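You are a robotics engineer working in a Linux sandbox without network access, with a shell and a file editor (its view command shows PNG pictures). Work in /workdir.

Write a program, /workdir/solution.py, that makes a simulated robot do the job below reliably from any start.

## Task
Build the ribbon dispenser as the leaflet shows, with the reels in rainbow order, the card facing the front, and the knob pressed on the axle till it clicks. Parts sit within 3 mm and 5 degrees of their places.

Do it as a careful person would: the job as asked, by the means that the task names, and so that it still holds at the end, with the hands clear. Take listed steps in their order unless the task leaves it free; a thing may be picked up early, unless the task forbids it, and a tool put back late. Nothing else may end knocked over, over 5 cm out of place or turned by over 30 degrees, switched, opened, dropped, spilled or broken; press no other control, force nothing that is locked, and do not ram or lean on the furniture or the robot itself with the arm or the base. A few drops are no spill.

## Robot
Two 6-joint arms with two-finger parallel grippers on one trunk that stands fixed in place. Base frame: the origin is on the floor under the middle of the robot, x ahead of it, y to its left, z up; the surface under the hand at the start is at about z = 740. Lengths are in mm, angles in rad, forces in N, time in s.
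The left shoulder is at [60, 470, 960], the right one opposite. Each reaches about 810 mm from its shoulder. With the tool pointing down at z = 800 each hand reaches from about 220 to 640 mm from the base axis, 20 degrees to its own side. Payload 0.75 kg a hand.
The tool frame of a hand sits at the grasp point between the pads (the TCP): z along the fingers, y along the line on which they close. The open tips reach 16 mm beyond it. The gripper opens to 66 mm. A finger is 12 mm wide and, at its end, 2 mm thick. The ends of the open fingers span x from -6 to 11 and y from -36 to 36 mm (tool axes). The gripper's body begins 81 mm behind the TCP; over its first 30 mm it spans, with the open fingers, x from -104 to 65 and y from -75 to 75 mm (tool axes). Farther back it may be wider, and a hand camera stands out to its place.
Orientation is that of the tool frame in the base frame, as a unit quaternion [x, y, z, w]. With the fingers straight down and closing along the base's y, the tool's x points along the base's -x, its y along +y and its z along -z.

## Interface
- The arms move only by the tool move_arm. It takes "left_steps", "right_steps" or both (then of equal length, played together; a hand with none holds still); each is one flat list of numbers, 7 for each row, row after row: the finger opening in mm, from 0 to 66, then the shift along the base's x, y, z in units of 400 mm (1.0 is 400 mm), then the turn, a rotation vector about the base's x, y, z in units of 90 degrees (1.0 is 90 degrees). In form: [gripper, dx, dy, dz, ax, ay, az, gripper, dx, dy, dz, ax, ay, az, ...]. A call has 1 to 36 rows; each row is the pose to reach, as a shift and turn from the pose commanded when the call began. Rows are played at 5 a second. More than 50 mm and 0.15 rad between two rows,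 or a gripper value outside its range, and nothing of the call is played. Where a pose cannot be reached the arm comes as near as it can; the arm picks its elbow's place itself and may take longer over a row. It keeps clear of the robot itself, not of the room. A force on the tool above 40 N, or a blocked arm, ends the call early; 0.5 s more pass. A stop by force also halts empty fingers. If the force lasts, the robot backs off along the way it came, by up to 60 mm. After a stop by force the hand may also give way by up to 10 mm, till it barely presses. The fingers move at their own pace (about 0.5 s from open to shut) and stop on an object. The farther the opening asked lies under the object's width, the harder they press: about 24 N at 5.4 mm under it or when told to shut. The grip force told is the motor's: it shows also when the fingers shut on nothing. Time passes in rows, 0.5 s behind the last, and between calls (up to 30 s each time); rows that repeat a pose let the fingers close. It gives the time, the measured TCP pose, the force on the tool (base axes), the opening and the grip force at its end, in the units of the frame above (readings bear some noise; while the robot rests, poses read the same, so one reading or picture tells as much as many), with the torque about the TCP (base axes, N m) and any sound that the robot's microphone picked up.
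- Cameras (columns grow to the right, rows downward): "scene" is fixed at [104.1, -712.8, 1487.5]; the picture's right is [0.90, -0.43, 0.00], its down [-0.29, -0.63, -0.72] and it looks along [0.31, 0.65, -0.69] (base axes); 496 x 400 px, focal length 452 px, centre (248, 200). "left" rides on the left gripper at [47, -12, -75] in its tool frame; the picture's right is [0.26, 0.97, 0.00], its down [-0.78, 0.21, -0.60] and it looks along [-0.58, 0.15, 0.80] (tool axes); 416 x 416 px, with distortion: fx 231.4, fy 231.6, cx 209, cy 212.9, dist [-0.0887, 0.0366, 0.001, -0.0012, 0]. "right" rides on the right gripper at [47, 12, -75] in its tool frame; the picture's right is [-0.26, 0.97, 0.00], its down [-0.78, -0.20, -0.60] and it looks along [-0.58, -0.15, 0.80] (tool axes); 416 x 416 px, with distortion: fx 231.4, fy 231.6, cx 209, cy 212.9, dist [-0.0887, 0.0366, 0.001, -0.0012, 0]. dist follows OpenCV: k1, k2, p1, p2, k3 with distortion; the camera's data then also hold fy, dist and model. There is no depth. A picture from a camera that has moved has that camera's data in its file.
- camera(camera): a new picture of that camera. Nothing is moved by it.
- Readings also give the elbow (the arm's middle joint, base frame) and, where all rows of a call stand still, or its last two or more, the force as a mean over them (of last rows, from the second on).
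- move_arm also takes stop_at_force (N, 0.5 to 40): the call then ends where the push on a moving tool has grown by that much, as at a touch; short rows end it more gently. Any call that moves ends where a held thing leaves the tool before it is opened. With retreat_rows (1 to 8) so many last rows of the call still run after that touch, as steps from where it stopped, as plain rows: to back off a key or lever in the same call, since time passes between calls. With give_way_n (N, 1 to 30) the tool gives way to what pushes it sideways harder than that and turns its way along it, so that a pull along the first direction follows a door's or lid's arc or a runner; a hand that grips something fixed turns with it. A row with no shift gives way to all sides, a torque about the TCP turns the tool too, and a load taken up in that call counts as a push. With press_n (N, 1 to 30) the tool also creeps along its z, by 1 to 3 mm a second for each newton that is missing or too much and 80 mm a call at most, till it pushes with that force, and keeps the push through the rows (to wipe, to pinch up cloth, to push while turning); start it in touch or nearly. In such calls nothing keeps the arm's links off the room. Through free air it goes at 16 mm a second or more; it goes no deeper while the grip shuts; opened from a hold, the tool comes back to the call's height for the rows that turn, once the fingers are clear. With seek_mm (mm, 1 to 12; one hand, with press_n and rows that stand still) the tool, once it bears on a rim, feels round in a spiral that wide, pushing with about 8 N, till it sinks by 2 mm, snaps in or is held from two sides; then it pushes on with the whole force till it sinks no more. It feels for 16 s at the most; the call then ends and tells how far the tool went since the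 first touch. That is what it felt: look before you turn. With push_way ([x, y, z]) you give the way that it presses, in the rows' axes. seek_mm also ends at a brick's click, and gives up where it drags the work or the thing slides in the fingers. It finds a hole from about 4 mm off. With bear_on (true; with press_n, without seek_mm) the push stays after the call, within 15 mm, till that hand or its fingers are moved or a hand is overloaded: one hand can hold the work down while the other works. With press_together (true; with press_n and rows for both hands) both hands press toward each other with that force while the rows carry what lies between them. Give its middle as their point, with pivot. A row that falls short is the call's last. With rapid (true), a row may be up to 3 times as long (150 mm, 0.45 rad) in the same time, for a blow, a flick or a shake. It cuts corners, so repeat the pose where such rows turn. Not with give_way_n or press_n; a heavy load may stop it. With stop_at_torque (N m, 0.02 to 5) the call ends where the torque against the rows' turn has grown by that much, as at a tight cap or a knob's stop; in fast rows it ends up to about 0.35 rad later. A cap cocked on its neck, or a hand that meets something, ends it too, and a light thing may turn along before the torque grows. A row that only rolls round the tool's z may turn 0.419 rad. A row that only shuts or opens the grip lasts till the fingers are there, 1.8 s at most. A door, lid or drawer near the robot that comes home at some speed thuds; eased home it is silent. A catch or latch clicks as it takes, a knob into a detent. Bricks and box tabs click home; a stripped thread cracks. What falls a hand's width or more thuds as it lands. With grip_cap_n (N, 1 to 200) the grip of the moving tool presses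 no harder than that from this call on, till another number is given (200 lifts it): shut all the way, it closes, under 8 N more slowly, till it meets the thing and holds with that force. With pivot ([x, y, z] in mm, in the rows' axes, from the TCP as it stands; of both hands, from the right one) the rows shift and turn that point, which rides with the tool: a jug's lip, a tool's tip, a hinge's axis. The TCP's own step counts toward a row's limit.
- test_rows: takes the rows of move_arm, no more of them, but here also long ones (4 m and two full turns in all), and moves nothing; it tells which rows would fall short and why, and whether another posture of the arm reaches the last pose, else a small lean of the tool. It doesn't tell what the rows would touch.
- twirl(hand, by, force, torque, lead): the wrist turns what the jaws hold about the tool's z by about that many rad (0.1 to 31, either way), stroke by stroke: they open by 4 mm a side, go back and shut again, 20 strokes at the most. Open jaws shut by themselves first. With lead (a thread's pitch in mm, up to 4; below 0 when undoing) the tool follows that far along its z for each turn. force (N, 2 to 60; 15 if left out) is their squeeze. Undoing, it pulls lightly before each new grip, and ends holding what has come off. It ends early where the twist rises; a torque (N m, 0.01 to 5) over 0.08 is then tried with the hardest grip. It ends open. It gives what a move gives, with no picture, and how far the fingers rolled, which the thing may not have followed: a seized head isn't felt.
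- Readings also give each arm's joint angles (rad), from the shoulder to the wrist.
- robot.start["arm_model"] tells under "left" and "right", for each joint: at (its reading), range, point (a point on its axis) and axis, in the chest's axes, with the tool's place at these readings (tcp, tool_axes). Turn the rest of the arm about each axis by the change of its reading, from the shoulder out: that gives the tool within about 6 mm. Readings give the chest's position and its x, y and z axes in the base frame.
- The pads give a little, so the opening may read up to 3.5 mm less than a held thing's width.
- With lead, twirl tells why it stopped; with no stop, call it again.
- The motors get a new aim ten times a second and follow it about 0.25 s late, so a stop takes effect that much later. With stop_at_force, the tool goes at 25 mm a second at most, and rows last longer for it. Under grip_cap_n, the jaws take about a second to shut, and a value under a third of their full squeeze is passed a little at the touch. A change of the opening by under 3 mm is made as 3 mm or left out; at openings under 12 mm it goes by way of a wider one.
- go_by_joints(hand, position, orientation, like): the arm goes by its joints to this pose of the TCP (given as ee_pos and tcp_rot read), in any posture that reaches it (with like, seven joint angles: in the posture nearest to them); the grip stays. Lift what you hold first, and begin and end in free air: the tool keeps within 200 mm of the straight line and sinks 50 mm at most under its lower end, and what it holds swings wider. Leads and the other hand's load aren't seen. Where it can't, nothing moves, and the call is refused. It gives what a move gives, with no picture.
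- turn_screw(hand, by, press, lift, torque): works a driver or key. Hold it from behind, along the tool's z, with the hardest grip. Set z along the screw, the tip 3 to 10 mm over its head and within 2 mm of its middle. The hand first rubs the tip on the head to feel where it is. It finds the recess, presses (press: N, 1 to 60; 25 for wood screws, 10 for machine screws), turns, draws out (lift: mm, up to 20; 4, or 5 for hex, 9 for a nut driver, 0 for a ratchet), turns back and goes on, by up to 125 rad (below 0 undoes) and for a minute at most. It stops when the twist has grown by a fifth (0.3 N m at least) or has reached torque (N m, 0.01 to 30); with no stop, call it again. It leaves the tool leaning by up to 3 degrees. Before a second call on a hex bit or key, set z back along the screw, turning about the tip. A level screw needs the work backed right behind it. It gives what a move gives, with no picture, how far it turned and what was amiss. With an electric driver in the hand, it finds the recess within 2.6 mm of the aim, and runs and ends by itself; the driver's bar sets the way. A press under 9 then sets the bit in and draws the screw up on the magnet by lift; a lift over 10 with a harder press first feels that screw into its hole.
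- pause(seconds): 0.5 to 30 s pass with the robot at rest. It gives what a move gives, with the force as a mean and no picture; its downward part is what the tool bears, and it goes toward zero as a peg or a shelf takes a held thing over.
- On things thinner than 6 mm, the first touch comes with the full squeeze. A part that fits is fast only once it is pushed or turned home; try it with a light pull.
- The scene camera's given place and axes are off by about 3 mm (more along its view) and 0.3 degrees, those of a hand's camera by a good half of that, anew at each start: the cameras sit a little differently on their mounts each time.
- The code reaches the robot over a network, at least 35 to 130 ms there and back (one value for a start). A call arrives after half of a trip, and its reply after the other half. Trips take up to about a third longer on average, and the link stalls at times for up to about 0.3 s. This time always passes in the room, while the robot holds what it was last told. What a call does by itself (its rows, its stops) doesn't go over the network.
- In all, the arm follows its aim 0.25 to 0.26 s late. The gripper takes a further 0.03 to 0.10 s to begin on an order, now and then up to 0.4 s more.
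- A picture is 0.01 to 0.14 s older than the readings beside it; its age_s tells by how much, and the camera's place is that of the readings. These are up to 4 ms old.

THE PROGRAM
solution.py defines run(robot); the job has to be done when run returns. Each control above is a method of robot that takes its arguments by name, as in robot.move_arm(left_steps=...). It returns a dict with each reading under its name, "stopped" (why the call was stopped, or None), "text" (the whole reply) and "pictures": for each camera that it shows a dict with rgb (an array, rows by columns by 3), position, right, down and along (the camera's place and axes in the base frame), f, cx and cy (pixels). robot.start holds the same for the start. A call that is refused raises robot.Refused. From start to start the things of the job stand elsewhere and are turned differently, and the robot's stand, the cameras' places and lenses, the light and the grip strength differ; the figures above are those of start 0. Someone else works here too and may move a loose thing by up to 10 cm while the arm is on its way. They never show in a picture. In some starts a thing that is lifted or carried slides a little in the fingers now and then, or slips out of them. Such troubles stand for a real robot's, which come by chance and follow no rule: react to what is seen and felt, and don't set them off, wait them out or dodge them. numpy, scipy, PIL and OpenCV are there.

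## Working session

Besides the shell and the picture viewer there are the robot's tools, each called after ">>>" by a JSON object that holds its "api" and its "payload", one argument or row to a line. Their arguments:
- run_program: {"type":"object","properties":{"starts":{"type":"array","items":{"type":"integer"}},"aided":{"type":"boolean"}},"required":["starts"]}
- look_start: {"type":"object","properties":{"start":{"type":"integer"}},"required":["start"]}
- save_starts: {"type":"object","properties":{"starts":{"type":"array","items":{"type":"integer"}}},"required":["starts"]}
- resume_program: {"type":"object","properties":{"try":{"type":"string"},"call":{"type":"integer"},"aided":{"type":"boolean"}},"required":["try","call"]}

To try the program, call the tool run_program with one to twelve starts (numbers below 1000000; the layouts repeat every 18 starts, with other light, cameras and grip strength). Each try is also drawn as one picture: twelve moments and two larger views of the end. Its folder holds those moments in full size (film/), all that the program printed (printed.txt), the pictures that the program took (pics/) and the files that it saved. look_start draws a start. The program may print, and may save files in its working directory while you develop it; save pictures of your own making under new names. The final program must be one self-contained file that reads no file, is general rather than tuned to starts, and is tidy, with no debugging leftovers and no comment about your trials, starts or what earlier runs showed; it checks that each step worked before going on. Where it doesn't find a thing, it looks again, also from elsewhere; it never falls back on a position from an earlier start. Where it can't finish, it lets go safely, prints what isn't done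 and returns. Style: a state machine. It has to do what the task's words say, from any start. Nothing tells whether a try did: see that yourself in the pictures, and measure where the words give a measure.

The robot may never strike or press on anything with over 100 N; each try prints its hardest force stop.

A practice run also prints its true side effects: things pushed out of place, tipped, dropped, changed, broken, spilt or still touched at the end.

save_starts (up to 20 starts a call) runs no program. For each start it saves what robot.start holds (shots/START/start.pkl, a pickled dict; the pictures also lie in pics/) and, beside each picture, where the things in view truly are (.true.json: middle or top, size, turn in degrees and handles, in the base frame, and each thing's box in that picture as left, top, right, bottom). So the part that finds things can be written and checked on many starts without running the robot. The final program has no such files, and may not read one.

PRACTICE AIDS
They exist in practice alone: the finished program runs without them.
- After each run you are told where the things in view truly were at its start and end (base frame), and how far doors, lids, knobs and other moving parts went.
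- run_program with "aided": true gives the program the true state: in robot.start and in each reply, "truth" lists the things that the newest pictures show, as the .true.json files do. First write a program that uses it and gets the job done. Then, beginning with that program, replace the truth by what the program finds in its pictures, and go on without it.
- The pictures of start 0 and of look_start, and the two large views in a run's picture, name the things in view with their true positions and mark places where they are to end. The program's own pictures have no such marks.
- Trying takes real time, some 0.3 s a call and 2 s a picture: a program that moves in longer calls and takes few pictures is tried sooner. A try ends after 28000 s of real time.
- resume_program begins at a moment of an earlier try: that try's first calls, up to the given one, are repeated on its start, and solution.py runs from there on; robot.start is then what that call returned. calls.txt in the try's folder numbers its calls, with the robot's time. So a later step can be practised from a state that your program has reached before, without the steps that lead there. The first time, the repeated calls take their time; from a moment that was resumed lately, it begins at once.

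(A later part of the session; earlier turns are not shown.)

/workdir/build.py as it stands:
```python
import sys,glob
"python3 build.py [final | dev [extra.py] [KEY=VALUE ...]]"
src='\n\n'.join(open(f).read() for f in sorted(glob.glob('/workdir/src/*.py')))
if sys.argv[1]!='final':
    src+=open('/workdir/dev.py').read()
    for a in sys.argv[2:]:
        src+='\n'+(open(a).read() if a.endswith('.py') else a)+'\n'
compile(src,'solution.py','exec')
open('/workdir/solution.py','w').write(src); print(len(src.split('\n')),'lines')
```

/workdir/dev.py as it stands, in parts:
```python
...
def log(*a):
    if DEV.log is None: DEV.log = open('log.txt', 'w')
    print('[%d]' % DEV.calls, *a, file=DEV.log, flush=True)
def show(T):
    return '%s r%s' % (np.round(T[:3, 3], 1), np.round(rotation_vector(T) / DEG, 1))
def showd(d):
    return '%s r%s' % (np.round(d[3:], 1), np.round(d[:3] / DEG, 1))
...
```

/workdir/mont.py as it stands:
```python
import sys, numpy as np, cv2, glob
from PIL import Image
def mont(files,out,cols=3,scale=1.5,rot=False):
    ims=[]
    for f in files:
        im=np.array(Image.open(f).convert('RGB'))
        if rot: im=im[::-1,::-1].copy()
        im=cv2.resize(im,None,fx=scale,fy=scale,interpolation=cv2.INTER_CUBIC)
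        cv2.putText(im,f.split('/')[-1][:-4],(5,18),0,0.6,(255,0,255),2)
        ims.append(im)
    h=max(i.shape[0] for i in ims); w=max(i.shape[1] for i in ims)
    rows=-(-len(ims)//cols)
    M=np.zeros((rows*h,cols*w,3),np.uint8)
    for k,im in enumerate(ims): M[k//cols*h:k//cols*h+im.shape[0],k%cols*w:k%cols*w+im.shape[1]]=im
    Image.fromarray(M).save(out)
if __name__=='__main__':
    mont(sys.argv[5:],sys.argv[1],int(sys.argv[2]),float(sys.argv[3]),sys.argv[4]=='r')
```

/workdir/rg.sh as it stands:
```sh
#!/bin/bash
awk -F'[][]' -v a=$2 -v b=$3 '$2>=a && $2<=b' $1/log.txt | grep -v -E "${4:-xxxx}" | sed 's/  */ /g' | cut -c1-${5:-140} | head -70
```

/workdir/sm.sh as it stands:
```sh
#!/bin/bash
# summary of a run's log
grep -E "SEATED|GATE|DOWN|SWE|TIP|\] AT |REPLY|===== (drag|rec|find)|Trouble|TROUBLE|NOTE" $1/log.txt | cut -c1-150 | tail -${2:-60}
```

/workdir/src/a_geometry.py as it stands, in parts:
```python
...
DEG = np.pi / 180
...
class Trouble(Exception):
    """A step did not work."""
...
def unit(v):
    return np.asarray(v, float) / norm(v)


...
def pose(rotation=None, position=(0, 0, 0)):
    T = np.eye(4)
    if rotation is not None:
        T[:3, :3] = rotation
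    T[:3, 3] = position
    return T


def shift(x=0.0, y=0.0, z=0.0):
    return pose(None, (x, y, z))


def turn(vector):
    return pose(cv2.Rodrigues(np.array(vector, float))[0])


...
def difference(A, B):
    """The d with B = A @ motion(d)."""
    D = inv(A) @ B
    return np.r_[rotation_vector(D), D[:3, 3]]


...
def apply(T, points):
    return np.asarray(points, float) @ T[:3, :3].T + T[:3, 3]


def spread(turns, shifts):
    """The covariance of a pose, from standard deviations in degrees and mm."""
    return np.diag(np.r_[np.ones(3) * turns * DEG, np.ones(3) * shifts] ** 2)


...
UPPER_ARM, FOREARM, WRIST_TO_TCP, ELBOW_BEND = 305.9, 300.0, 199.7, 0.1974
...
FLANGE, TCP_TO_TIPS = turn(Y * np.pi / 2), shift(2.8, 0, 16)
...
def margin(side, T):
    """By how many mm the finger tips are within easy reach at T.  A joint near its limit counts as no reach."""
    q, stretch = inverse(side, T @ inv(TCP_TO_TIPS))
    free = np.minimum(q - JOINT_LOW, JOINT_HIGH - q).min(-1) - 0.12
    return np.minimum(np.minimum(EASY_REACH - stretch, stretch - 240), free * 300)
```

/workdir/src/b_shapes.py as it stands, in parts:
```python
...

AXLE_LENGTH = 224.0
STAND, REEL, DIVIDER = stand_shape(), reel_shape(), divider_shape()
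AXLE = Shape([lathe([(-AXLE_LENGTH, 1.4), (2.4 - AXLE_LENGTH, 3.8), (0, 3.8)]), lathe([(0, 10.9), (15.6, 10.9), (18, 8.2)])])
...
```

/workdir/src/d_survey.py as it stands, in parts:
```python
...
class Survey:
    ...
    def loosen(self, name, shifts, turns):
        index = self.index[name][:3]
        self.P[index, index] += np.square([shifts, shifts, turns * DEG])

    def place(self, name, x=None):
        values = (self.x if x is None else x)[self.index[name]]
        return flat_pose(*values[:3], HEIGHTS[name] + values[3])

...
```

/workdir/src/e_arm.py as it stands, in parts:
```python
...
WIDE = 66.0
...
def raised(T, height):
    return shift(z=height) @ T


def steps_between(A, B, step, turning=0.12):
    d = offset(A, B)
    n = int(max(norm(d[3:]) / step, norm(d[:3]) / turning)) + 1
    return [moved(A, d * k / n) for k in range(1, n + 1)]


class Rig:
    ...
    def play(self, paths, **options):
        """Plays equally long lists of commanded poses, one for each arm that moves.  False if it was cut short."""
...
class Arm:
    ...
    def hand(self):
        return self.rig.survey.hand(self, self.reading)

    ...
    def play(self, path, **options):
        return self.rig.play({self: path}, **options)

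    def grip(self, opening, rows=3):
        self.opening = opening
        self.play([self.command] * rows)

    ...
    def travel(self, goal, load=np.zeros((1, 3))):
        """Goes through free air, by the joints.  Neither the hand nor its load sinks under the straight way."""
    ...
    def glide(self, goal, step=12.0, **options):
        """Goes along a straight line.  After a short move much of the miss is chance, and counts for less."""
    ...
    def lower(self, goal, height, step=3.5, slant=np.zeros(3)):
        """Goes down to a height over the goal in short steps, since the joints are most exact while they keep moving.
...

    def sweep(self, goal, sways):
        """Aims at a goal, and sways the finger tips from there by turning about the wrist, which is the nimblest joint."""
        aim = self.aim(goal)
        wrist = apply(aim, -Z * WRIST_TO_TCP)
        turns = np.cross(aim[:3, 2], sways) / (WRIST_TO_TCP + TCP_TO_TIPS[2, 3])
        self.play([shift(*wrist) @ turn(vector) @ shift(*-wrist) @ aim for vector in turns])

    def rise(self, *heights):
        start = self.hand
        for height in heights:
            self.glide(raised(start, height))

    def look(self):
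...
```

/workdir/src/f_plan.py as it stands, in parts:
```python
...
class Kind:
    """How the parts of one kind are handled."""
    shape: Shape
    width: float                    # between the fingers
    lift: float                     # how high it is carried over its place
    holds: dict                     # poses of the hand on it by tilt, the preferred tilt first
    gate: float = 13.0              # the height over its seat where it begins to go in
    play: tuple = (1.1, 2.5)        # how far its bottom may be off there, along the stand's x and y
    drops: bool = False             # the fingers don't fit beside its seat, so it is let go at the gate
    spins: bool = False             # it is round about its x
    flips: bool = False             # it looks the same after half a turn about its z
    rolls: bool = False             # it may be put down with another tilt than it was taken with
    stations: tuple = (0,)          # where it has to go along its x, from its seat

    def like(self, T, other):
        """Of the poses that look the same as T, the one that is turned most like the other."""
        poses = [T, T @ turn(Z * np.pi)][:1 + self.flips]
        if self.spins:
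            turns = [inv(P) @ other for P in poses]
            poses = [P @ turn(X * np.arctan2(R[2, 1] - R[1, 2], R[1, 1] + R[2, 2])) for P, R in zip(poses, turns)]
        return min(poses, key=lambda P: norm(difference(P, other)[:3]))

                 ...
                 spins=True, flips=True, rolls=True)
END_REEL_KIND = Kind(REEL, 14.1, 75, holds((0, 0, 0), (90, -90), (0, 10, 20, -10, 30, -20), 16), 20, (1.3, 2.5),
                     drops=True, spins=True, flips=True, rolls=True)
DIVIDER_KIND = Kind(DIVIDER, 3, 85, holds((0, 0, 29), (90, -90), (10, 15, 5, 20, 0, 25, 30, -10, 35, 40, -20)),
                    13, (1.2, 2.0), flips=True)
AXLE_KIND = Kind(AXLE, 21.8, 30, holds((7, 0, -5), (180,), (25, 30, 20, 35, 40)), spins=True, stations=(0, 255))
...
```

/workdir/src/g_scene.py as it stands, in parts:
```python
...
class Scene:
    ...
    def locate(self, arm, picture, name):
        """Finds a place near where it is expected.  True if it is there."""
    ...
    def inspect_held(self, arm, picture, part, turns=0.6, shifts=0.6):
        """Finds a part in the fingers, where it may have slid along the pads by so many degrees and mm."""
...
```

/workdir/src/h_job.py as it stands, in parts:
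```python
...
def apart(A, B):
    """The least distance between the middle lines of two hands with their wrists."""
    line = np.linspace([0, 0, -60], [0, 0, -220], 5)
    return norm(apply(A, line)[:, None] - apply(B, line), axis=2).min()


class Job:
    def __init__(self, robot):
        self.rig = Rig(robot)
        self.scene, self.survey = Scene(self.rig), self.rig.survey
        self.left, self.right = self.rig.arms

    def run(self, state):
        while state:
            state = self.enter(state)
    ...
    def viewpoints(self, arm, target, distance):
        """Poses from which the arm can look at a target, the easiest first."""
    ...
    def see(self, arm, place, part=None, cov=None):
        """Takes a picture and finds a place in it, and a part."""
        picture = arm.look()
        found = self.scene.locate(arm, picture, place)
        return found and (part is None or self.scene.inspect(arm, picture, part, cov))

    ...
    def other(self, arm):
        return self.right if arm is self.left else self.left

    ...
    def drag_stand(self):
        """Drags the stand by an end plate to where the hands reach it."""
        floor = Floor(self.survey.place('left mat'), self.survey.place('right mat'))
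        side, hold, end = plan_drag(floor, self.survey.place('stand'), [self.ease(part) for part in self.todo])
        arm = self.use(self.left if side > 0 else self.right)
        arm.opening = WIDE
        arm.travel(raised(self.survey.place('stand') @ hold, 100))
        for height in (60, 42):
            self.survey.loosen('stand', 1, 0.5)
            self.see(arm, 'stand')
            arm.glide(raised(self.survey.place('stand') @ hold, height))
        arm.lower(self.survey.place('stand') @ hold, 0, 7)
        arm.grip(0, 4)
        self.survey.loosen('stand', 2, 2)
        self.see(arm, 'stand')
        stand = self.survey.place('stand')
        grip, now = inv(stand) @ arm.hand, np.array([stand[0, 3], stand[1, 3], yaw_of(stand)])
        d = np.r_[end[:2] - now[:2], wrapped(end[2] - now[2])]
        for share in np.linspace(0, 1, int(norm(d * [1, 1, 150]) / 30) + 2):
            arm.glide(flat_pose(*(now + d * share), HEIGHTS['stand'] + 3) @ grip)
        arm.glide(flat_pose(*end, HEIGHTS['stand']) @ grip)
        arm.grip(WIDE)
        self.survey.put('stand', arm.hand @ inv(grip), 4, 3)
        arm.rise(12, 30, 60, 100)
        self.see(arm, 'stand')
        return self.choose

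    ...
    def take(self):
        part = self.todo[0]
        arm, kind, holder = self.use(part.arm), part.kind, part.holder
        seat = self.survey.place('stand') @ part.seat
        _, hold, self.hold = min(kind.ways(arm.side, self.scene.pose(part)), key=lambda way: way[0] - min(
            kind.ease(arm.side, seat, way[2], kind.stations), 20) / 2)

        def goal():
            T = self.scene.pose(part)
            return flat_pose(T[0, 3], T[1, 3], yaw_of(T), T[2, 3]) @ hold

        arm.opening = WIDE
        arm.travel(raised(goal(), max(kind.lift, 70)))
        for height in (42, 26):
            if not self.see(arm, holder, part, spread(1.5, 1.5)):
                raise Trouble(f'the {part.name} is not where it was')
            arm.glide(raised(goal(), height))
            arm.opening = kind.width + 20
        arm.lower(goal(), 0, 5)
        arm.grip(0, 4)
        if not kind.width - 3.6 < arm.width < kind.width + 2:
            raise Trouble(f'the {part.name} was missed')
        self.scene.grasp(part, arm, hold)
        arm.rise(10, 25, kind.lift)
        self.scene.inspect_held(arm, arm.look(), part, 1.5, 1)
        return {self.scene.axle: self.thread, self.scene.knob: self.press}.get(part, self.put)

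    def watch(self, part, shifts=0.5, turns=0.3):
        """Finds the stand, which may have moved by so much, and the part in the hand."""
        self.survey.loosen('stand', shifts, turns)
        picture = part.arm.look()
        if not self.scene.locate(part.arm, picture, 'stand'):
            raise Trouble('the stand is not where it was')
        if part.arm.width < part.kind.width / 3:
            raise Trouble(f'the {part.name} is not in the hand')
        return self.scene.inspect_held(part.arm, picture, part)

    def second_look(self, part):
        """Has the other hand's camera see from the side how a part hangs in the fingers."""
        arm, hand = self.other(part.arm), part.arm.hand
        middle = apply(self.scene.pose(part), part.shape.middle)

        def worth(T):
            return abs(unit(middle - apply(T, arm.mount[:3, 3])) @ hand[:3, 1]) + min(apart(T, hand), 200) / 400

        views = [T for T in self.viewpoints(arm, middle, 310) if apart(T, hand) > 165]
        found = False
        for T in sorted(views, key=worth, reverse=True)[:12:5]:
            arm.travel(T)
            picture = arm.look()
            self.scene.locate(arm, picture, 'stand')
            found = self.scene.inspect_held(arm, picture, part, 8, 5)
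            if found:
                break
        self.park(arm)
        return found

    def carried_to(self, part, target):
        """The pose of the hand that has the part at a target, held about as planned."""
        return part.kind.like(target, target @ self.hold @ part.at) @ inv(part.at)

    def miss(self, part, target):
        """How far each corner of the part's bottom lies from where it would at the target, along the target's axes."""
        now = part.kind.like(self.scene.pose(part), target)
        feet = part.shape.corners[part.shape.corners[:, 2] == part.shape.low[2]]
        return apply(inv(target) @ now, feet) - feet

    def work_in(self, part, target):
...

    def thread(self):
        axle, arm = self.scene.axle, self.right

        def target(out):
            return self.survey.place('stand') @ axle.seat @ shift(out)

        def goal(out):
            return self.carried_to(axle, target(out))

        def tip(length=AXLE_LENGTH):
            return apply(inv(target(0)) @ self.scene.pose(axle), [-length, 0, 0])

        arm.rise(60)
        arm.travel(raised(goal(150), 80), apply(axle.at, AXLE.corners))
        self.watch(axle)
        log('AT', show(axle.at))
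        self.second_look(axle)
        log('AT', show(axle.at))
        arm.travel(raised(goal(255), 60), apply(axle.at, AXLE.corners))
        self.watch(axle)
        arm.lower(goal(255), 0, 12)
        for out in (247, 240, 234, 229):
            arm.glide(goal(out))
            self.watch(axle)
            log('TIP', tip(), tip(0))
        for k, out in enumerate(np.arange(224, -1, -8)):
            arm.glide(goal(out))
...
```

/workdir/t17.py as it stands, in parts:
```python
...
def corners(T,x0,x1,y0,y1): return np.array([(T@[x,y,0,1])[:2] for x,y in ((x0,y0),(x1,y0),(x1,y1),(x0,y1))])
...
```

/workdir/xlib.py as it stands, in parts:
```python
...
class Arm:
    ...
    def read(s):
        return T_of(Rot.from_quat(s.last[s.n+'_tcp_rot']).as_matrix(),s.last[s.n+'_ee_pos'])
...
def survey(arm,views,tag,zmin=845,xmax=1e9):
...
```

```bash
cd /workdir; python3 - <<'E'
p='src/e_arm.py'; s=open(p).read()
a=s.index('    def sweep(self'); b=s.index('    def rise(self')
s=s[:a]+s[b:]
s=s.replace('''def steps_between(''','''def about(point, vector):
    """The turn about an axis through a point."""
    return shift(*point) @ turn(vector) @ shift(*-np.asarray(point))


def swayed(hand, point, way):
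    """The hand's pose when it has swung a point aside about the wrist, which is the nimblest joint."""
    wrist = apply(hand @ inv(TCP_TO_TIPS), -Z * WRIST_TO_TCP)
    return about(wrist, np.cross(way, Z) / (wrist[2] - point[2])) @ hand


def steps_between(''')
open(p,'w').write(s)

p='src/f_plan.py'; s=open(p).read()
s=s.replace("    play: tuple = (1.1, 2.5)  ","    play: tuple = (1.7, 2.5)  ")
s=s.replace("20, (1.3, 2.5),","20, (1.5, 2.5),").replace("13, (1.2, 2.0), flips=True)","13, (1.7, 2.0), flips=True)")
open(p,'w').write(s)

p='src/h_job.py'; s=open(p).read()
a=s.index('    def watch(self'); b=s.index('    def thread(self')
s=s[:a]+'''    def watch(self, part, shifts=0.5, turns=0.3):
        """Has both cameras find the stand, which may have moved by so much, and the part in the hand."""
        if part.arm.width < part.kind.width / 3:
            raise Trouble(f'the {part.name} is not in the hand')
        self.survey.loosen('stand', shifts, turns)
        for arm in (part.arm, self.other(part.arm)):
            picture = arm.look()
            if not self.scene.locate(arm, picture, 'stand') and arm is part.arm:
                self.survey.loosen('stand', 5, 2)
                if not self.scene.locate(arm, picture, 'stand'):
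                    raise Trouble('the stand is not where it was')
            self.scene.inspect_held(arm, picture, part)

    def post_witness(self, part, target):
        """Brings the other hand to where its camera sees from the side how a part hangs in the fingers."""
        arm, hands = self.other(part.arm), (part.arm.hand, self.carried_to(part, target))
        middle = apply(raised(target, 30), part.shape.middle)

        def room(T):
            return min(apart(T, hand) for hand in hands)

        def worth(T):
            return abs(unit(middle - apply(T, arm.mount[:3, 3])) @ hands[0][:3, 1]) + min(room(T), 200) / 400

        views = [T for T in self.viewpoints(arm, middle, 310) if room(T) > 165]
        for T in sorted(views, key=worth, reverse=True)[:12:5]:
            arm.travel(T)
            picture = arm.look()
            if self.scene.locate(arm, picture, 'stand') and self.scene.inspect_held(arm, picture, part, 8, 5):
                return True
        return False

    def carried_to(self, part, target):
        """The pose of the hand that has the part at a target, held about as planned."""
        return part.kind.like(target, target @ self.hold @ part.at) @ inv(part.at)

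    def miss(self, part, target):
        """How far each corner of the part's bottom lies from where it would at the target, along the stand's axes."""
        now = part.kind.like(self.scene.pose(part), target)
        feet = part.shape.corners[part.shape.corners[:, 2] == part.shape.low[2]]
        return (apply(now, feet) - apply(target, feet)) @ self.survey.place('stand')[:3, :3]

    def lean(self, part):
        """The side to which a divider leans as it goes in, so that its tab enters corner first; 0 for other parts."""
        if part.kind is not DIVIDER_KIND:
            return 0
        seat = self.survey.place('stand') @ part.seat
        hands = {side: self.carried_to(part, seat @ leaning(side)) for side in (-1, 1)}
        return max(hands, key=lambda side: min(margin(part.arm.side, raised(hands[side], 70)), 20) - 10 * hands[side][2, 2])

    def slide_in(self, part, target, side):
        """Dips a leaning divider's low corner into the slot, slides it to the slot's end, and lowers the other corner."""
        arm, goal = part.arm, self.carried_to(part, target)
        corner = apply(target, TAB_CORNER * (1, side, 1))
        over = swayed(goal, corner, 5.5 * side * self.survey.place('stand')[:3, 1])
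        drop = corner[2] - apply(over @ inv(goal), corner)[2]
        if not arm.lower(goal, 3.8 + drop / 2):
            return False
        log('SWEEP', drop, self.miss(part, target).mean(0))
        arm.glide(raised(over, arm.hand[2, 3] - goal[2, 3]))
        log('SWEPT', self.miss(part, target).mean(0))
        return arm.lower(raised(over, drop), 0) and arm.hand[2, 3] - over[2, 3] - drop < 2.5

    def put(self):
        part = self.todo[0]
        arm, kind, side = part.arm, part.kind, self.lean(part)
        inward = -np.sign(part.seat[0, 3]) * kind.drops

        def target(height=0):
            return self.survey.place('stand') @ shift(inward * (0.3 + max(height - 25, 0) * 0.12)) @ part.seat @ leaning(side)

        def goal(height=0):
            return self.carried_to(part, target(height))

        arm.travel(raised(goal(kind.lift), kind.lift))
        self.see(arm, 'stand')
        for attempt in range(5):
            self.post_witness(part, target())
            arm.glide(raised(goal(kind.lift - 12), kind.lift - 12))
            for height, step in ((kind.gate + 26, 9), (kind.gate + 10, 5.5)):
                arm.lower(goal(height), height, step, self.survey.place('stand')[:3, 0] * inward * 0.12)
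                self.watch(part)
            arm.lower(goal(), kind.gate)
            log('GATE', part.name, side, self.miss(part, target()).mean(0), np.abs(self.miss(part, target())).max(0))
            if (np.abs(self.miss(part, target()))[:, :2] < np.array(kind.play) * (1 + 0.1 * attempt)).all():
                if kind.drops or (self.slide_in(part, target(), side) if side else
                                  arm.lower(goal(), 0) and arm.hand[2, 3] - goal()[2, 3] < 3):
                    log('DOWN', part.name, self.miss(part, target()).mean(0))
                    break
            arm.rise(10, kind.lift - (arm.hand[2, 3] - goal()[2, 3]))
        else:
            raise Trouble(f'the {part.name} did not go in')
        arm.grip(arm.width + 6)
        part.holder, part.at = 'stand', kind.like(part.seat, inv(self.survey.place('stand')) @ self.scene.pose(part))
        arm.rise(10, 22)
        arm.opening = WIDE
        arm.rise(28)
        self.survey.loosen('stand', 3, 1)
        for eye in (arm, self.other(arm)):
            if not self.see(eye, 'stand', part, spread(2, 1.5)):
                log('NOTE not seen in its seat', eye.name)
        log('SEATED', part.name, showd(difference(kind.like(part.seat, part.at), part.at)))
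        arm.rise(30)
        self.todo.pop(0)
        return self.choose

'''+s[b:]
s=s.replace('''class Job:''','''def leaning(side):
    """A divider's pose in its seat when it stands on one corner of its tab, clear of that end of the slot."""
    return shift(y=-2.3 * side) @ about(TAB_CORNER * (1, side, 1), X * -9 * DEG * side)


class Job:''')
s=s.replace('''            if not self.see(arm, holder, part, spread(1.5, 1.5)):
''','''            self.survey.loosen(holder, *((4, 1) if height > 30 else (0.3, 0.1)))
            if not self.see(arm, holder, part, spread(1.5, 1.5)):
''')
s=s.replace('''        self.watch(axle)
        log('AT', show(axle.at))
        self.second_look(axle)
        log('AT', show(axle.at))
''','''        self.see(arm, 'stand')
        log('AT', show(axle.at))
        self.post_witness(axle, target(150))
        log('AT', show(axle.at))
''')
open(p,'w').write(s)
p='src/b_shapes.py'; s=open(p).read()
s=s.replace("AXLE_LENGTH = 224.0\n","AXLE_LENGTH, TAB_CORNER = 224.0, np.array([0, 17.8, -25])\n")
open(p,'w').write(s)
E
grep "=====" runs/019_start18/log.txt | grep "divider 1"
python3 build.py dev "RESUME='/workdir/runs/019_start18/ck/433.pkl'" "STOP=lambda j,s: s=='choose' and len(j.todo)<=4"; ls runs/019_start18/ck | sort -n | tail -8
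```

```text
[433] ===== choose divider 1 t=527 real 229
[433] ===== take divider 1 t=527 real 229
[451] ===== put divider 1 t=550 real 239
1522 lines
371.pkl
396.pkl
412.pkl
433.pkl
451.pkl
573.pkl
589.pkl
619.pkl
```

>>> {"api": "resume_program", "payload": {
  "try": "019_start18",
  "call": 433
}}

```text
start 18: the program ran to its end; ended at 1110 s after 549 calls; force stops 0; side effects: none; picture: runs/020_start18/film.png
truly, at the start (base frame, mm): ribbon stand middle [409.0, -47.0, 776.0], turned 149.0 degrees; ribbon reel middle [515.0, 331.0, 772.0], turned 179.0 degrees; ribbon reel middle [419.0, 272.0, 772.0], turned 179.0 degrees; ribbon reel middle [514.0, 211.0, 772.0], turned 179.0 degrees; ribbon reel middle [420.0, 392.0, 772.0], turned 179.0 degrees; ribbon reel middle [419.0, 212.0, 772.0], turned 179.0 degrees; ribbon reel middle [514.0, 271.0, 772.0], turned 179.0 degrees; ribbon reel middle [420.0, 332.0, 772.0], turned 179.0 degrees; ribbon reel middle [515.0, 391.0, 772.0], turned 179.0 degrees; plywood divider middle [525.0, -212.0, 782.0], turned 2.0 degrees; plywood divider middle [526.0, -250.0, 782.0], turned 2.0 degrees; plywood divider middle [528.0, -288.0, 782.0], turned 2.0 degrees; plywood divider middle [529.0, -326.0, 782.0], turned 2.0 degrees; plywood divider middle [530.0, -364.0, 782.0], turned 2.0 degrees; plywood divider middle [532.0, -402.0, 782.0], turned 2.0 degrees; axle rod middle [438.0, -329.0, 763.0], turned -178.0 degrees
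truly, at the end (base frame, mm): ribbon stand middle [407.0, 26.0, 776.0], turned -177.0 degrees; ribbon reel middle [496.0, 9.0, 781.0], turned -88.0 degrees; ribbon reel middle [470.0, 9.0, 780.0], turned -87.0 degrees; ribbon reel middle [446.0, 5.0, 780.0], turned -87.0 degrees; ribbon reel middle [421.0, 4.0, 780.0], turned -87.0 degrees; ribbon reel middle [396.0, 5.0, 781.0], turned -87.0 degrees; ribbon reel middle [371.0, 2.0, 780.0], turned 93.0 degrees; ribbon reel middle [346.0, 3.0, 780.0], turned -87.0 degrees; ribbon reel middle [320.0, 1.0, 781.0], turned -88.0 degrees; plywood divider middle [483.0, 8.0, 790.0], turned 93.0 degrees; plywood divider middle [458.0, 7.0, 790.0], turned 92.0 degrees; plywood divider middle [433.0, 6.0, 790.0], turned 92.0 degrees; plywood divider middle [408.0, 5.0, 790.0], turned 92.0 degrees; plywood divider middle [383.0, 4.0, 790.0], turned 93.0 degrees; plywood divider middle [358.0, 2.0, 790.0], turned 92.0 degrees; plywood divider middle [333.0, 1.0, 790.0], turned 92.0 degrees
calls 982 sim 1110 s, real 284 s
```

```bash
cd /workdir; ./sm.sh runs/020_start18 70 | cut -c1-110
```

```text
[470] GATE divider 1 1 [-0.2  3.7  9.8] [ 0.4  3.8 10. ]
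[491] GATE divider 1 1 [ 0.2  1.8 12.9] [ 0.2  1.9 13. ]
[513] GATE divider 1 1 [-2.  -1.3 15. ] [ 2.1  1.4 15.1]
[533] GATE divider 1 1 [-0.8  0.4 13.1] [ 0.9  0.4 13.1]
[536] SWEEP 3.005626392885233 [2.1 1.3 3.6]
[537] SWEPT [0.1 3.4 0.7]
[538] DOWN divider 1 [0.2 3.6 0.2]
[544] SEATED divider 1 [ 0.  -0.9  0.2] r[-1.2  0.  -0.8]
[584] GATE divider 2 1 [ 0.6  1.2 13. ] [ 0.6  1.3 13.1]
[607] GATE divider 2 1 [ 0.  -0.5 13.3] [ 0.1  0.5 13.4]
[630] GATE divider 2 1 [-0.4 -0.7 13.6] [ 0.5  0.7 13.7]
[633] SWEEP 2.514364872463375 [ 0.9 -0.3  4.4]
[634] SWEPT [0.8 4.3 0.6]
[635] DOWN divider 2 [1.  4.4 0.4]
[641] SEATED divider 2 [ 0.1 -0.5 -0.4] r[-0.9  0.2  0. ]
[679] GATE divider 3 1 [ 0.9  1.1 10.5] [ 1.   1.1 10.6]
[681] SWEEP 2.0481154228571086 [0.1 0.9 2.2]
[682] SWEPT [-0.1  2.6  0.8]
[683] DOWN divider 3 [0.1 2.8 0.4]
[689] SEATED divider 3 [ 0.1 -0.1  0.3] r[ 0.3 -0.1  0.1]
[728] GATE divider 4 1 [-1.6 -0.5 14.2] [ 1.8  0.5 14.2]
[749] GATE divider 4 1 [-0.5  1.5 12.4] [ 0.5  1.5 12.4]
[774] GATE divider 4 1 [-1.6  0.5 14.5] [ 1.8  0.5 14.5]
[777] SWEEP 1.584372496002743 [0.7 0.6 4.9]
[778] SWEPT [-0.1  2.5  3.5]
[780] DOWN divider 4 [0.3 4.1 1.7]
[786] SEATED divider 4 [-0.1 -0.3  0. ] r[-1.1  0.6  0.9]
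[825] GATE divider 5 1 [-0.9  0.2 13.7] [ 1.   0.2 13.8]
[828] SWEEP 1.1905244722954649 [ 0.7 -0.3  2.4]
[829] SWEPT [0.6 0.9 1.6]
[830] DOWN divider 5 [1.9 4.  0.6]
[836] NOTE not seen in its seat left
[836] SEATED divider 5 [-0.3 -0.4  0.1] r[-0.7  0.5  0.5]
[874] GATE divider 6 1 [-0.4 -1.  13.7] [ 0.4  1.  13.8]
[897] GATE divider 6 1 [ 0.3  1.2 13.1] [ 0.3  1.2 13.2]
[920] GATE divider 6 1 [-0.3  0.1 12.6] [ 0.4  0.1 12.7]
[923] SWEEP 1.4836736800365316 [0.7 1.9 3.6]
[924] SWEPT [0.6 3.9 0.9]
[925] DOWN divider 6 [0.4 3.8 0.4]
[931] SEATED divider 6 [-0.1 -0.   0.1] r[-0.2  0.  -0.2]
[970] GATE divider 7 -1 [-0.7  0.3 13.6] [ 0.8  0.3 13.7]
[973] SWEEP -0.27924737605871996 [ 0.9 -0.3  3.5]
[974] SWEPT [ 0.7 -0.1  0.6]
[975] DOWN divider 7 [-0.4 -3.3  0.2]
[980] NOTE not seen in its seat right
[981] SEATED divider 7 [0.  0.4 0.1] r[0.8 0.2 0.1]
```

```bash
cd /workdir; for r in "489 494" "582 587" "605 610" "747 752" "872 877" "895 900"; do ./rg.sh runs/020_start18 $r "fit" 130; done
```

```text
[489] glide right by [-0.8 -2.3 -3.4] err [-0.5 0.1 -1.5] r[ 0.2 0.3 -0.2] lead [2.1 0.7 7.5] F [-6.5 -3.7 2.4] w 2.0
[490] glide right by [ 0.5 -0.1 -1.9] err [-0.8 -1.5 -2.2] r[-0.3 0.2 0. ] lead [2.6 2.1 8.8] F [-1.3 -1.3 1.9] w 2.0
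[491] glide right by [ 0.8 1.5 -1.3] err [-0. -1.5 -0.1] r[-0.3 0.1 -0.1] lead [2.2 2.7 7.5] F [-4.4 -3.7 3.1] w 2.0
[491] GATE divider 1 1 [ 0.2 1.8 12.9] [ 0.2 1.9 13. ]
[492] glide right by [ 0. 1.5 -2.6] err [0.4 1.1 1.6] r[ 0.4 -0.2 0.2] lead [1.9 0.9 6. ] F [2.6 2.3 3. ] w 2.0
[493] glide right by [-0.4 -1.1 -4.2] err [0.5 1.1 1.6] r[ 0.3 -0.2 -0.1] lead [1.7 0.5 5.2] F [2. 1. 4.1] w 2.0
[494] glide right by [-0.5 -1.1 -4.2] err [1.5 1.6 4.3] r[ 0.8 -0.1 -0.5] lead [ 0.5 -0.2 1.9] F [5.8 3.5 8. ] w 2.0
[582] glide right by [ 0.5 1.3 -1.2] err [-0.7 -1.3 -2. ] r[-0.3 0.3 -0. ] lead [2.5 2.9 7.7] F [-3.1 -4.1 2.7] w 2.0
[583] glide right by [ 0.7 1.3 -0.6] err [-0.4 -0.8 -0.1] r[-0.2 0.2 0. ] lead [2.6 2.9 6.5] F [-1. -1.5 2.3] w 2.0
[584] glide right by [ 0.4 0.8 -2.6] err [-0.3 -1. 0. ] r[-0.3 0.3 0.1] lead [2.6 3.3 6.5] F [-2.6 -2.7 3.4] w 2.0
[584] GATE divider 2 1 [ 0.6 1.2 13. ] [ 0.6 1.3 13.1]
[585] glide right by [ 0.3 1. -2.7] err [ 1.7 -0.5 0.3] r[ 0.2 -0.3 -0.5] lead [0.9 3.4 6.1] F [3.8 2.5 3.1] w 2.0
[586] glide right by [-1.7 0.5 -3. ] err [0.6 0.8 1.2] r[ 0.5 -0.3 0.1] lead [1.3 2.5 5.2] F [-3.8 -3.4 5.1] w 2.0
[587] glide right by [-0.6 -0.8 -3.8] err [0.8 1.1 3.8] r[ 0.7 -0.4 0.2] lead [0.9 2. 2.1] F [-1.2 -2.4 7. ] w 2.0
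[605] glide right by [-1. -0.7 -2.7] err [0.5 1.1 1. ] r[ 0.5 -0. -0.2] lead [2.4 0.2 4.2] F [3. 2.8 2.8] w 2.0
[606] glide right by [-0.5 -1.1 -3.8] err [ 0.1 0.2 -0.4] r[ 0.2 0. -0.1] lead [2.5 0.6 5.2] F [2.1 1.9 2.9] w 2.0
[607] glide right by [-0.1 -0.2 -2.4] err [0. 0.3 0.3] r[ 0.2 0.1 -0.1] lead [2.6 0.5 4.7] F [1.9 1.9 4.2] w 2.0
[607] GATE divider 2 1 [ 0. -0.5 13.3] [ 0.1 0.5 13.4]
[608] glide right by [-0. -0.3 -2.7] err [ 0.4 0.5 -0.1] r[0.4 0. 0.1] lead [2.2 0.3 5. ] F [1.8 2.9 3.6] w 2.0
[609] glide right by [-0.4 -0.5 -2.7] err [ 0.8 -1. 1.3] r[-0. -0.2 0.1] lead [1.7 1.5 3.6] F [2.6 1.7 4.6] w 2.0
[610] glide right by [-0.8 1. -4. ] err [ 1.3 -0.6 3.8] r[ 0.1 -0.3 -0. ] lead [1. 1.6 0.5] F [-1.4 -2.9 7.3] w 2.0
[747] glide right by [ 0.1 -0.5 -3.6] err [0.5 0. 1. ] r[ 0.3 -0.1 0. ] lead [1.4 1.2 3.5] F [1.1 1.6 2.9] w 2.0
[748] glide right by [-0.5 -0. -3.6] err [ 0.5 -0.7 -0.3] r[ 0.1 -0.1 -0. ] lead [1.2 1.9 4.4] F [-1.8 -0.9 2.6] w 2.0
[749] glide right by [-0.5 0.7 -2.3] err [ 0.5 -1.4 -0.6] r[-0.1 0. -0. ] lead [0.9 2.9 4.9] F [0.2 1.3 3.1] w 2.0
[749] GATE divider 4 1 [-0.5 1.5 12.4] [ 0.5 1.5 12.4]
[750] glide right by [-0.5 1.4 -2.6] err [ 1.1 -1. -0. ] r[-0.1 -0.1 -0.2] lead [0.2 3. 4.5] F [2. 1.4 3.1] w 2.0
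[751] glide right by [-1.1 1. -2.6] err [ 1.1 -0.7 1.9] r[-0. -0. -0.2] lead [-0.3 3.2 2.6] F [ 0.6 -1.7 6.6] w 2.0
[752] glide right by [-1.1 0.7 -4.5] err [1.7 0.4 4.3] r[ 0.3 -0.3 -0.3] lead [-1.2 2.5 -0.7] F [2.6 0.5 8.7] w 2.0
[872] glide right by [-1.3 -0.9 -2.8] err [-0.3 -1. -0.8] r[-0.3 0.3 -0.1] lead [2.4 2.1 6. ] F [-3. -1.9 1.9] w 2.0
[873] glide right by [ 0.3 1. -2.1] err [ 1.6 0.2 -0.9] r[-0. -0.2 -0.3] lead [0.7 1.3 6.4] F [3.3 3.3 3.1] w 2.0
[874] glide right by [-1.6 -0.2 -1.9] err [0.3 0.8 0.7] r[ 0.2 -0. -0. ] lead [1.4 0.8 5.1] F [-1.2 -2. 2. ] w 2.0
[874] GATE divider 6 1 [-0.4 -1. 13.7] [ 0.4 1. 13.8]
[875] glide right by [-0.3 -0.8 -3.1] err [0.4 0.3 1.4] r[ 0.1 -0. 0.1] lead [1.2 0.9 4.1] F [1.4 3. 4. ] w 2.0
[876] glide right by [-0.4 -0.3 -4.5] err [0.8 0.4 2.1] r[ 0.1 -0.2 0. ] lead [0.7 0.7 2.8] F [1.7 0.7 6.7] w 2.0
[877] glide right by [-0.8 -0.4 -5.2] err [1.3 1.7 4.7] r[ 0.6 -0.3 -0.2] lead [-0. -0.6 -0.9] F [ 2.4 3.2 10.4] w 2.0
[895] glide right by [-1.5 -2.7 -3.4] err [-0.1 -0.3 -0.5] r[ 0.2 -0. -0.1] lead [1.4 2.4 5.2] F [1.3 0.6 3.6] w 2.0
[896] glide right by [ 0.1 0.3 -2.9] err [-0.3 -0.9 -0.4] r[-0.1 0.1 0. ] lead [1.6 3.1 5.3] F [-1.3 -2.1 2.4] w 2.0
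[897] glide right by [ 0.3 0.9 -3. ] err [-0.1 -1.1 0.1] r[-0.2 0.2 0. ] lead [1.5 3.6 5. ] F [ 0.2 -1.1 2.8] w 2.0
[897] GATE divider 6 1 [ 0.3 1.2 13.1] [ 0.3 1.2 13.2]
[898] glide right by [ 0.1 1.1 -2.9] err [-0. -0.8 -0.1] r[-0.3 0.1 0. ] lead [1.5 3.7 5.2] F [-1.2 -2.2 3.3] w 2.0
[899] glide right by [ 0. 0.8 -2.8] err [1.1 2.1 2.1] r[ 0.7 -0.3 -0.4] lead [0.5 1.5 2.9] F [3.8 4.2 8.9] w 2.0
[900] glide right by [-1.1 -2.1 -5. ] err [0.8 2.5 4.8] r[ 0.6 -0.5 -0.3] lead [ 0.6 0.2 -0.8] F [-0.2 -0.1 10.7] w 2.0
```

```bash
cd /workdir; python3 - <<'E'
p='src/e_arm.py'; s=open(p).read()
s=s.replace('''    def rise(self''','''    def rock(self, goal, point, sways):
        """Aims at a goal, and from there swings a point aside by each of the sways."""
        aim = self.aim(goal)
        self.play([swayed(aim @ TCP_TO_TIPS, point, sway) @ inv(TCP_TO_TIPS) for sway in sways])

    def rise(self''')
open(p,'w').write(s)

p='src/h_job.py'; s=open(p).read()
s=s.replace('''    def slide_in(self''','''    def foot(self, part):
        return apply(self.scene.pose(part), part.shape.middle) + Z * (part.shape.low - part.shape.middle)

    def centre(self, part, target):
        """Swings a part to hang right over the target.  True if it does."""
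        for _ in range(4):
            miss = self.miss(part, target) * (1, 1, 0)
            log('GATE', part.name, self.miss(part, target).mean(0))
            if (np.abs(miss[:, :2]) < part.kind.play).all():
                return True
            part.arm.glide(swayed(part.arm.hand, self.foot(part), self.survey.place('stand')[:3, :3] @ -miss.mean(0)))
        return False

    def sink(self, part, target, height):
        """Lowers a part to a height over the target.  Where it bears on a rim, the wrist rocks it.  True if it is down."""
        arm, goal = part.arm, self.carried_to(part, target)
        for reach in (0, 2, 3):
            if reach:
                sways = np.outer([0.5, 1, 0.5, 0, -0.5, -1, -0.5, 0, 0], reach * goal[:3, 1])
                log('SWEEP', reach, self.miss(part, target).mean(0))
                arm.rock(raised(goal, arm.hand[2, 3] - goal[2, 3] - 4), self.foot(part), sways)
                log('SWEPT', self.miss(part, target).mean(0))
            arm.lower(goal, height)
            if arm.hand[2, 3] - goal[2, 3] < height + 2.6:
                return True
        return False

    def slide_in(self''')
s=s.replace('''        if not arm.lower(goal, 3.8 + drop / 2):
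            return False
        log('SWEEP', drop, self.miss(part, target).mean(0))
        arm.glide(raised(over, arm.hand[2, 3] - goal[2, 3]))
        log('SWEPT', self.miss(part, target).mean(0))
''','''        if not self.sink(part, target, 3.8 + drop / 2):
            return False
        log('SWAY', self.miss(part, target).mean(0))
        arm.glide(raised(over, arm.hand[2, 3] - goal[2, 3]))
''')
a=s.index("            log('GATE', part.name, side"); b=s.index("            arm.rise(10, kind.lift - (")
s=s[:a]+'''            if self.centre(part, target()):
                if kind.drops or (self.slide_in(part, target(), side) if side else self.sink(part, target(), 0)):
                    log('DOWN', part.name, self.miss(part, target()).mean(0))
                    break
'''+s[b:]
open(p,'w').write(s)
p='src/f_plan.py'; s=open(p).read()
s=s.replace("    play: tuple = (1.7, 2.5)  ","    play: tuple = (1.2, 2.5)  ")
s=s.replace("20, (1.5, 2.5),","20, (1.1, 2.5),").replace("13, (1.7, 2.0), flips=True)","14, (1.2, 2.0), flips=True)")
open(p,'w').write(s)
E
sed -i 's/SEATED|GATE|DOWN|SWE|/SEATED|GATE|DOWN|SWE|SWAY|/' sm.sh
ls runs/020_start18/ck | sort -n | tail -3
python3 build.py dev "RESUME='/workdir/runs/020_start18/ck/982.pkl'"
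```

```text
932.pkl
950.pkl
982.pkl
1549 lines
```

>>> {"api": "resume_program", "payload": {
  "try": "020_start18",
  "call": 982
}}

```text
start 18: the program ran to its end; ended at 1146 s after 24 calls; force stops 0; side effects: rb axle is still touched; picture: runs/021_start18/film.png
truly, at the start (base frame, mm): ribbon stand middle [409.0, -47.0, 776.0], turned 149.0 degrees; ribbon reel middle [515.0, 331.0, 772.0], turned 179.0 degrees; ribbon reel middle [419.0, 272.0, 772.0], turned 179.0 degrees; ribbon reel middle [514.0, 211.0, 772.0], turned 179.0 degrees; ribbon reel middle [420.0, 392.0, 772.0], turned 179.0 degrees; ribbon reel middle [419.0, 212.0, 772.0], turned 179.0 degrees; ribbon reel middle [514.0, 271.0, 772.0], turned 179.0 degrees; ribbon reel middle [420.0, 332.0, 772.0], turned 179.0 degrees; ribbon reel middle [515.0, 391.0, 772.0], turned 179.0 degrees; plywood divider middle [525.0, -212.0, 782.0], turned 2.0 degrees; plywood divider middle [526.0, -250.0, 782.0], turned 2.0 degrees; plywood divider middle [528.0, -288.0, 782.0], turned 2.0 degrees; plywood divider middle [529.0, -326.0, 782.0], turned 2.0 degrees; plywood divider middle [530.0, -364.0, 782.0], turned 2.0 degrees; plywood divider middle [532.0, -402.0, 782.0], turned 2.0 degrees; axle rod middle [438.0, -329.0, 763.0], turned -178.0 degrees
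truly, at the end (base frame, mm): ribbon stand middle [407.0, 25.0, 776.0], turned -177.0 degrees; ribbon reel middle [496.0, 7.0, 780.0], turned -87.0 degrees; ribbon reel middle [470.0, 8.0, 780.0], turned -87.0 degrees; ribbon reel middle [446.0, 5.0, 780.0], turned -87.0 degrees; ribbon reel middle [421.0, 3.0, 780.0], turned -86.0 degrees; ribbon reel middle [396.0, 4.0, 780.0], turned -87.0 degrees; ribbon reel middle [371.0, 1.0, 780.0], turned 93.0 degrees; ribbon reel middle [346.0, 2.0, 780.0], turned -87.0 degrees; ribbon reel middle [320.0, 0.0, 781.0], turned -87.0 degrees; plywood divider middle [483.0, 3.0, 793.0], turned 93.0 degrees; plywood divider middle [458.0, 6.0, 790.0], turned 92.0 degrees; plywood divider middle [437.0, 11.0, 800.0], turned 94.0 degrees; plywood divider middle [408.0, 4.0, 790.0], turned 93.0 degrees; plywood divider middle [385.0, 2.0, 791.0], turned 93.0 degrees; plywood divider middle [359.0, 0.0, 794.0], turned 93.0 degrees; plywood divider middle [293.0, 92.0, 751.0], turned -17.0 degrees
line 1103, in run
    state = self.enter(state)
  File "solution.py", line 1528, in _e
    return _enter(self, state)
  File "solution.py", line 1106, in enter
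    return state()
  File "solution.py", line 1416, in thread
    self.watch(axle)
    ~~~~~~~~~~^^^^^^
  File "solution.py", line 1277, in watch
    raise Trouble('the stand is not where it was')
sol.Trouble: the stand is not where it was

calls 1006 sim 1146 s, real 13 s
```

```bash
cd /workdir; ./rg.sh runs/021_start18 982 1010 "xxx" 130 | grep -v "^ " | tail -32; ls runs/021_start18/film | head -20
```

```text
[983] travel left [260. 400. 990.] margin 86 err [ 0.3 -0.5 -4. ] r[ 0.3 0.9 -0.2]
[985] travel right [ 425.5 -446.7 829.2] margin 139 err [ -4. 5.9 -12.2] r[ 5.8 -0.6 -0.4]
[986] fit RIGHT_MAT score 0.85 n 840 moved [ 0.6 -0.7 0.7] r[-0. 0.1 -0.2] sd [0.2 0.2 0.3] r[0.1 0.1 0.1] 0.06s
[986] fit AXLE score 0.91 n 203 moved [0.4 0. 0.4] r[-0. -0.1 -0.2] sd [0.5 0.1 0.7] r[1.5 0.7 0.1] 0.02s
[987] glide right by [ 2. -8.3 -15.4] err [ 0.9 -3.2 2. ] r[ 0.4 -1.1 -0.1] lead [3.1 1. 1.5] F [-1. -1.2 3.4] w 65.9
[988] fit RIGHT_MAT score 0.83 n 797 moved [-0. -0.2 0.3] r[-0. 0.1 0. ] sd [0.2 0.2 0.3] r[0.1 0.1 0.1] 0.05s
[988] fit AXLE score 0.91 n 197 moved [0.1 0.1 0.1] r[-0. 0. 0.] sd [0.5 0.1 0.7] r[1.5 0.8 0.1] 0.02s
[989] glide right by [ -2.4 1.4 -18.3] err [-2.2 0.3 -1.3] r[ 0.1 0.5 -0.2] lead [5.6 0.6 3.4] F [-6.4 0.6 3.2] w 41.7
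[990] glide right by [ 2.2 -0.3 -4.9] err [-0.5 0.2 -0.8] r[0.2 0.2 0.2] lead [5.9 0.9 4. ] F [-5. -0.4 3.1] w 41.7
[991] glide right by [ 0.5 -0.2 -4.1] err [ 0. 0.7 -0.1] r[0.2 0.1 0.2] lead [5.7 0.7 3.7] F [-5.4 -0.3 3.8] w 41.7
[992] glide right by [-0. -0.7 -4.9] err [0.6 1. 1.1] r[ 0.3 -0. 0.2] lead [5.2 0.3 2.6] F [-4. -0.2 3.6] w 41.7
[993] glide right by [-0.6 -1. -6.1] err [0.7 0.9 1.1] r[ 0.2 -0.1 0.3] lead [5. 0.2 2.1] F [-2.8 -0.6 3.4] w 41.7
[994] glide right by [-0.7 -0.9 -6. ] err [4. 0. 1.3] r[-0.2 -0.9 -0.2] lead [1.7 0.9 1.2] F [ 2.8 -1.5 3.7] w 41.7
[995] grip right 0 -> 20.7 27.7 hand moved [-0.8 0.6 -0.9] r[ 0.2 0.2 -0.1]
[996] glide right by [ 0. 0. 10.] err [ 0.9 -0.3 -3.1] r[-0. -0.2 0. ] lead [ 7.4 0.5 15.7] F [ 5.5 -0.9 -5.6] w 20.7
[997] glide right by [-0.9 0.3 18.1] err [ 1. -1.8 -0.8] r[-0.7 -0.3 -0.5] lead [ 6. 1.1 15. ] F [ 8.1 -1.5 -5.8] w 20.7
[998] glide right by [-1. 1.8 5.8] err [-2.8 0.8 -1.4] r[0.2 0.4 0. ] lead [ 8.4 -0.4 16.2] F [ 3.6 -0.1 -6. ] w 20.7
[999] fit AXLE score 0.84 n 143 moved [ 1. -0.1 -0.8] r[0. 1.2 0.6] sd [0.5 0.1 0.4] r[0.4 0.2 0.1] 0.02s
[999] ===== thread axle t=1132 real 7
[1000] glide right by [ 0. 0. 60.] err [-3.7 -4.9 -1.7] r[-1.1 0.4 -1.1] lead [ 7.8 1.7 17.1] F [-1.3 -0.6 -6.1] w 20.7
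[1001] travel right [148.4 -9.9 856.3] margin 119 err [ 2. -6.7 -5.2] r[-3.3 -4.8 -1.1]
[1002] fit STAND score 0.00 n 11 moved [ 0. 0.2 -0.1] r[ 0. -0. -0.] sd [0.6 0.7 0.5] r[0.1 0.1 0.2] 0.02s
[1002] AT [-6.6 0.1 -1.2] r[175.9 -1. -37.3]
[1003] travel left [276.1 173. 932.3] margin 55 err [0.1 1.3 0.3] r[ 0.5 0.2 -0.2]
[1004] fit STAND score 0.73 n 605 moved [ 0.5 -0.1 -0.2] r[-0. -0.1 0.1] sd [0.3 0.4 0.3] r[0.1 0.1 0.1] 0.26s
[1004] fit AXLE score 0.84 n 198 moved [-2.7 0. 2. ] r[-0. -0.7 0.1] sd [0.6 0.6 0.4] r[0.7 0.3 0.6] 0.02s
[1004] AT [-9.9 0.1 -2. ] r[175.7 -1. -38.4]
[1005] REPLY move_arm | right hand out of reach, approached as far as the arm can: row 3 (row 3: the arm would meet the robot's bo
[1005] travel right [ 40.8 -13.1 834.2] margin 114 err [39.2 -0.9 4.5] r[-2.9 -4.9 -1. ]
[1006] fit STAND score 0.00 n 4 moved [-0. -0. 0.1] r[-0. 0. 0.] sd [0.8 1.1 0.7] r[0.1 0.1 0.3] 0.03s
[1006] fit STAND score 0.00 n 3 moved [-0.5 -0. 0. ] r[-0. 0. 0.] sd [3. 5.1 0.8] r[0.1 0.1 2. ] 0.02s
[1006] Traceback (most recent call last):
00_526s.png
01_555s.png
02_615s.png
03_648s.png
04_683s.png
05_757s.png
06_799s.png
07_887s.png
08_934s.png
09_983s.png
10_1091s.png
11_1146s.png
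```

View /workdir/runs/021_start18/film.png

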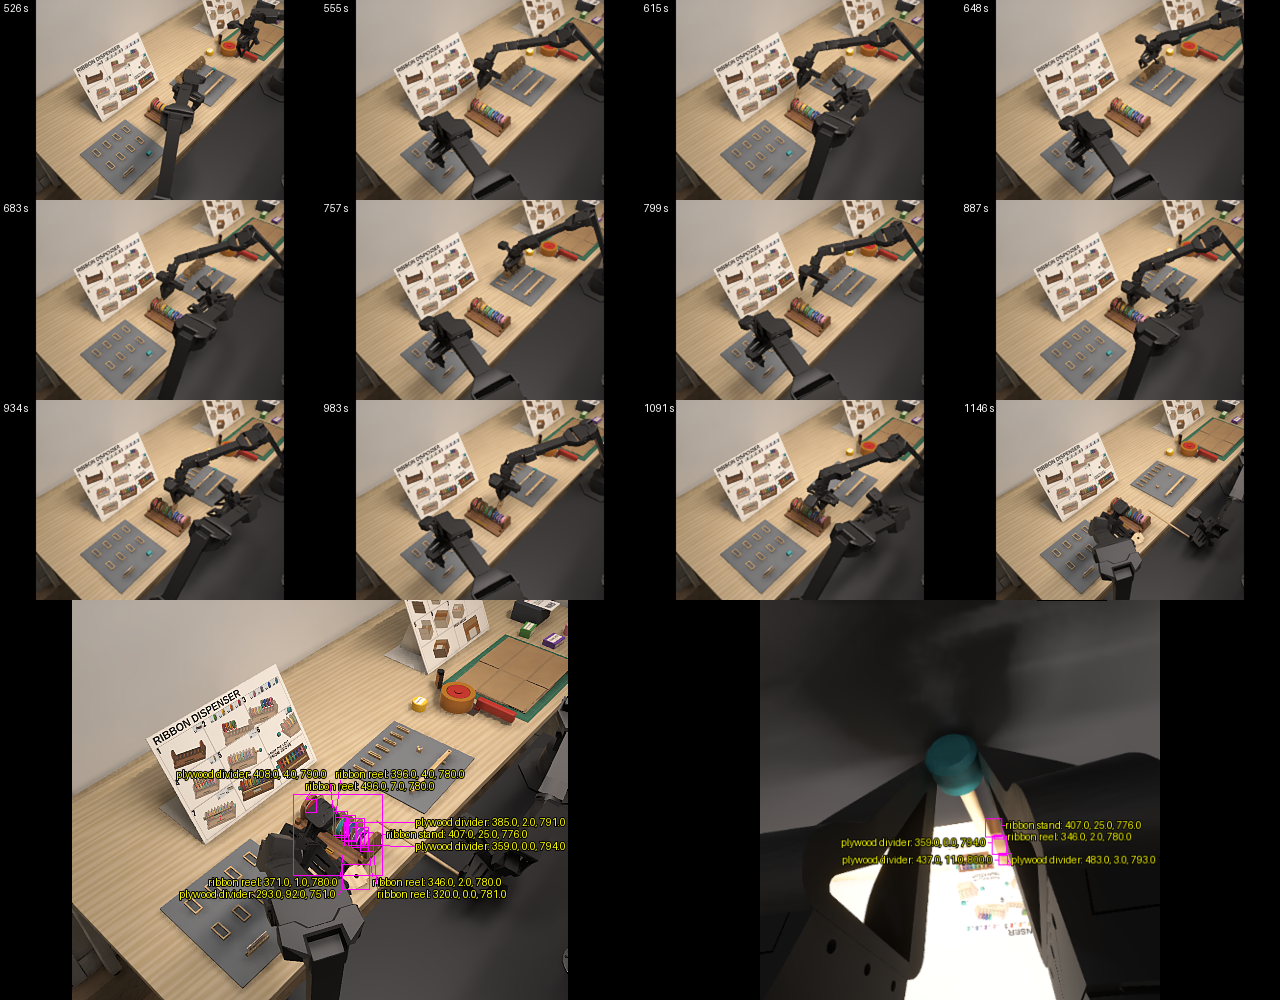

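```bash
cd /workdir; ls runs/021_start18/ov/; python3 mont.py tmp/m.png 3 0.5 n runs/021_start18/ov/0988*AXLE* runs/021_start18/ov/0999* runs/021_start18/ov/1002* runs/021_start18/ov/1004*STAND* runs/021_start18/ov/1004*AXLE* $(ls runs/021_start18/ov/1006*|head -1)
```

```text
0986_1_RIGHT_MAT.jpg
0986_2_AXLE.jpg
0988_3_RIGHT_MAT.jpg
0988_4_AXLE.jpg
0999_5_AXLE.jpg
1002_6_STAND.jpg
1004_7_STAND.jpg
1004_8_AXLE.jpg
1006_10_STAND.jpg
1006_9_STAND.jpg
```

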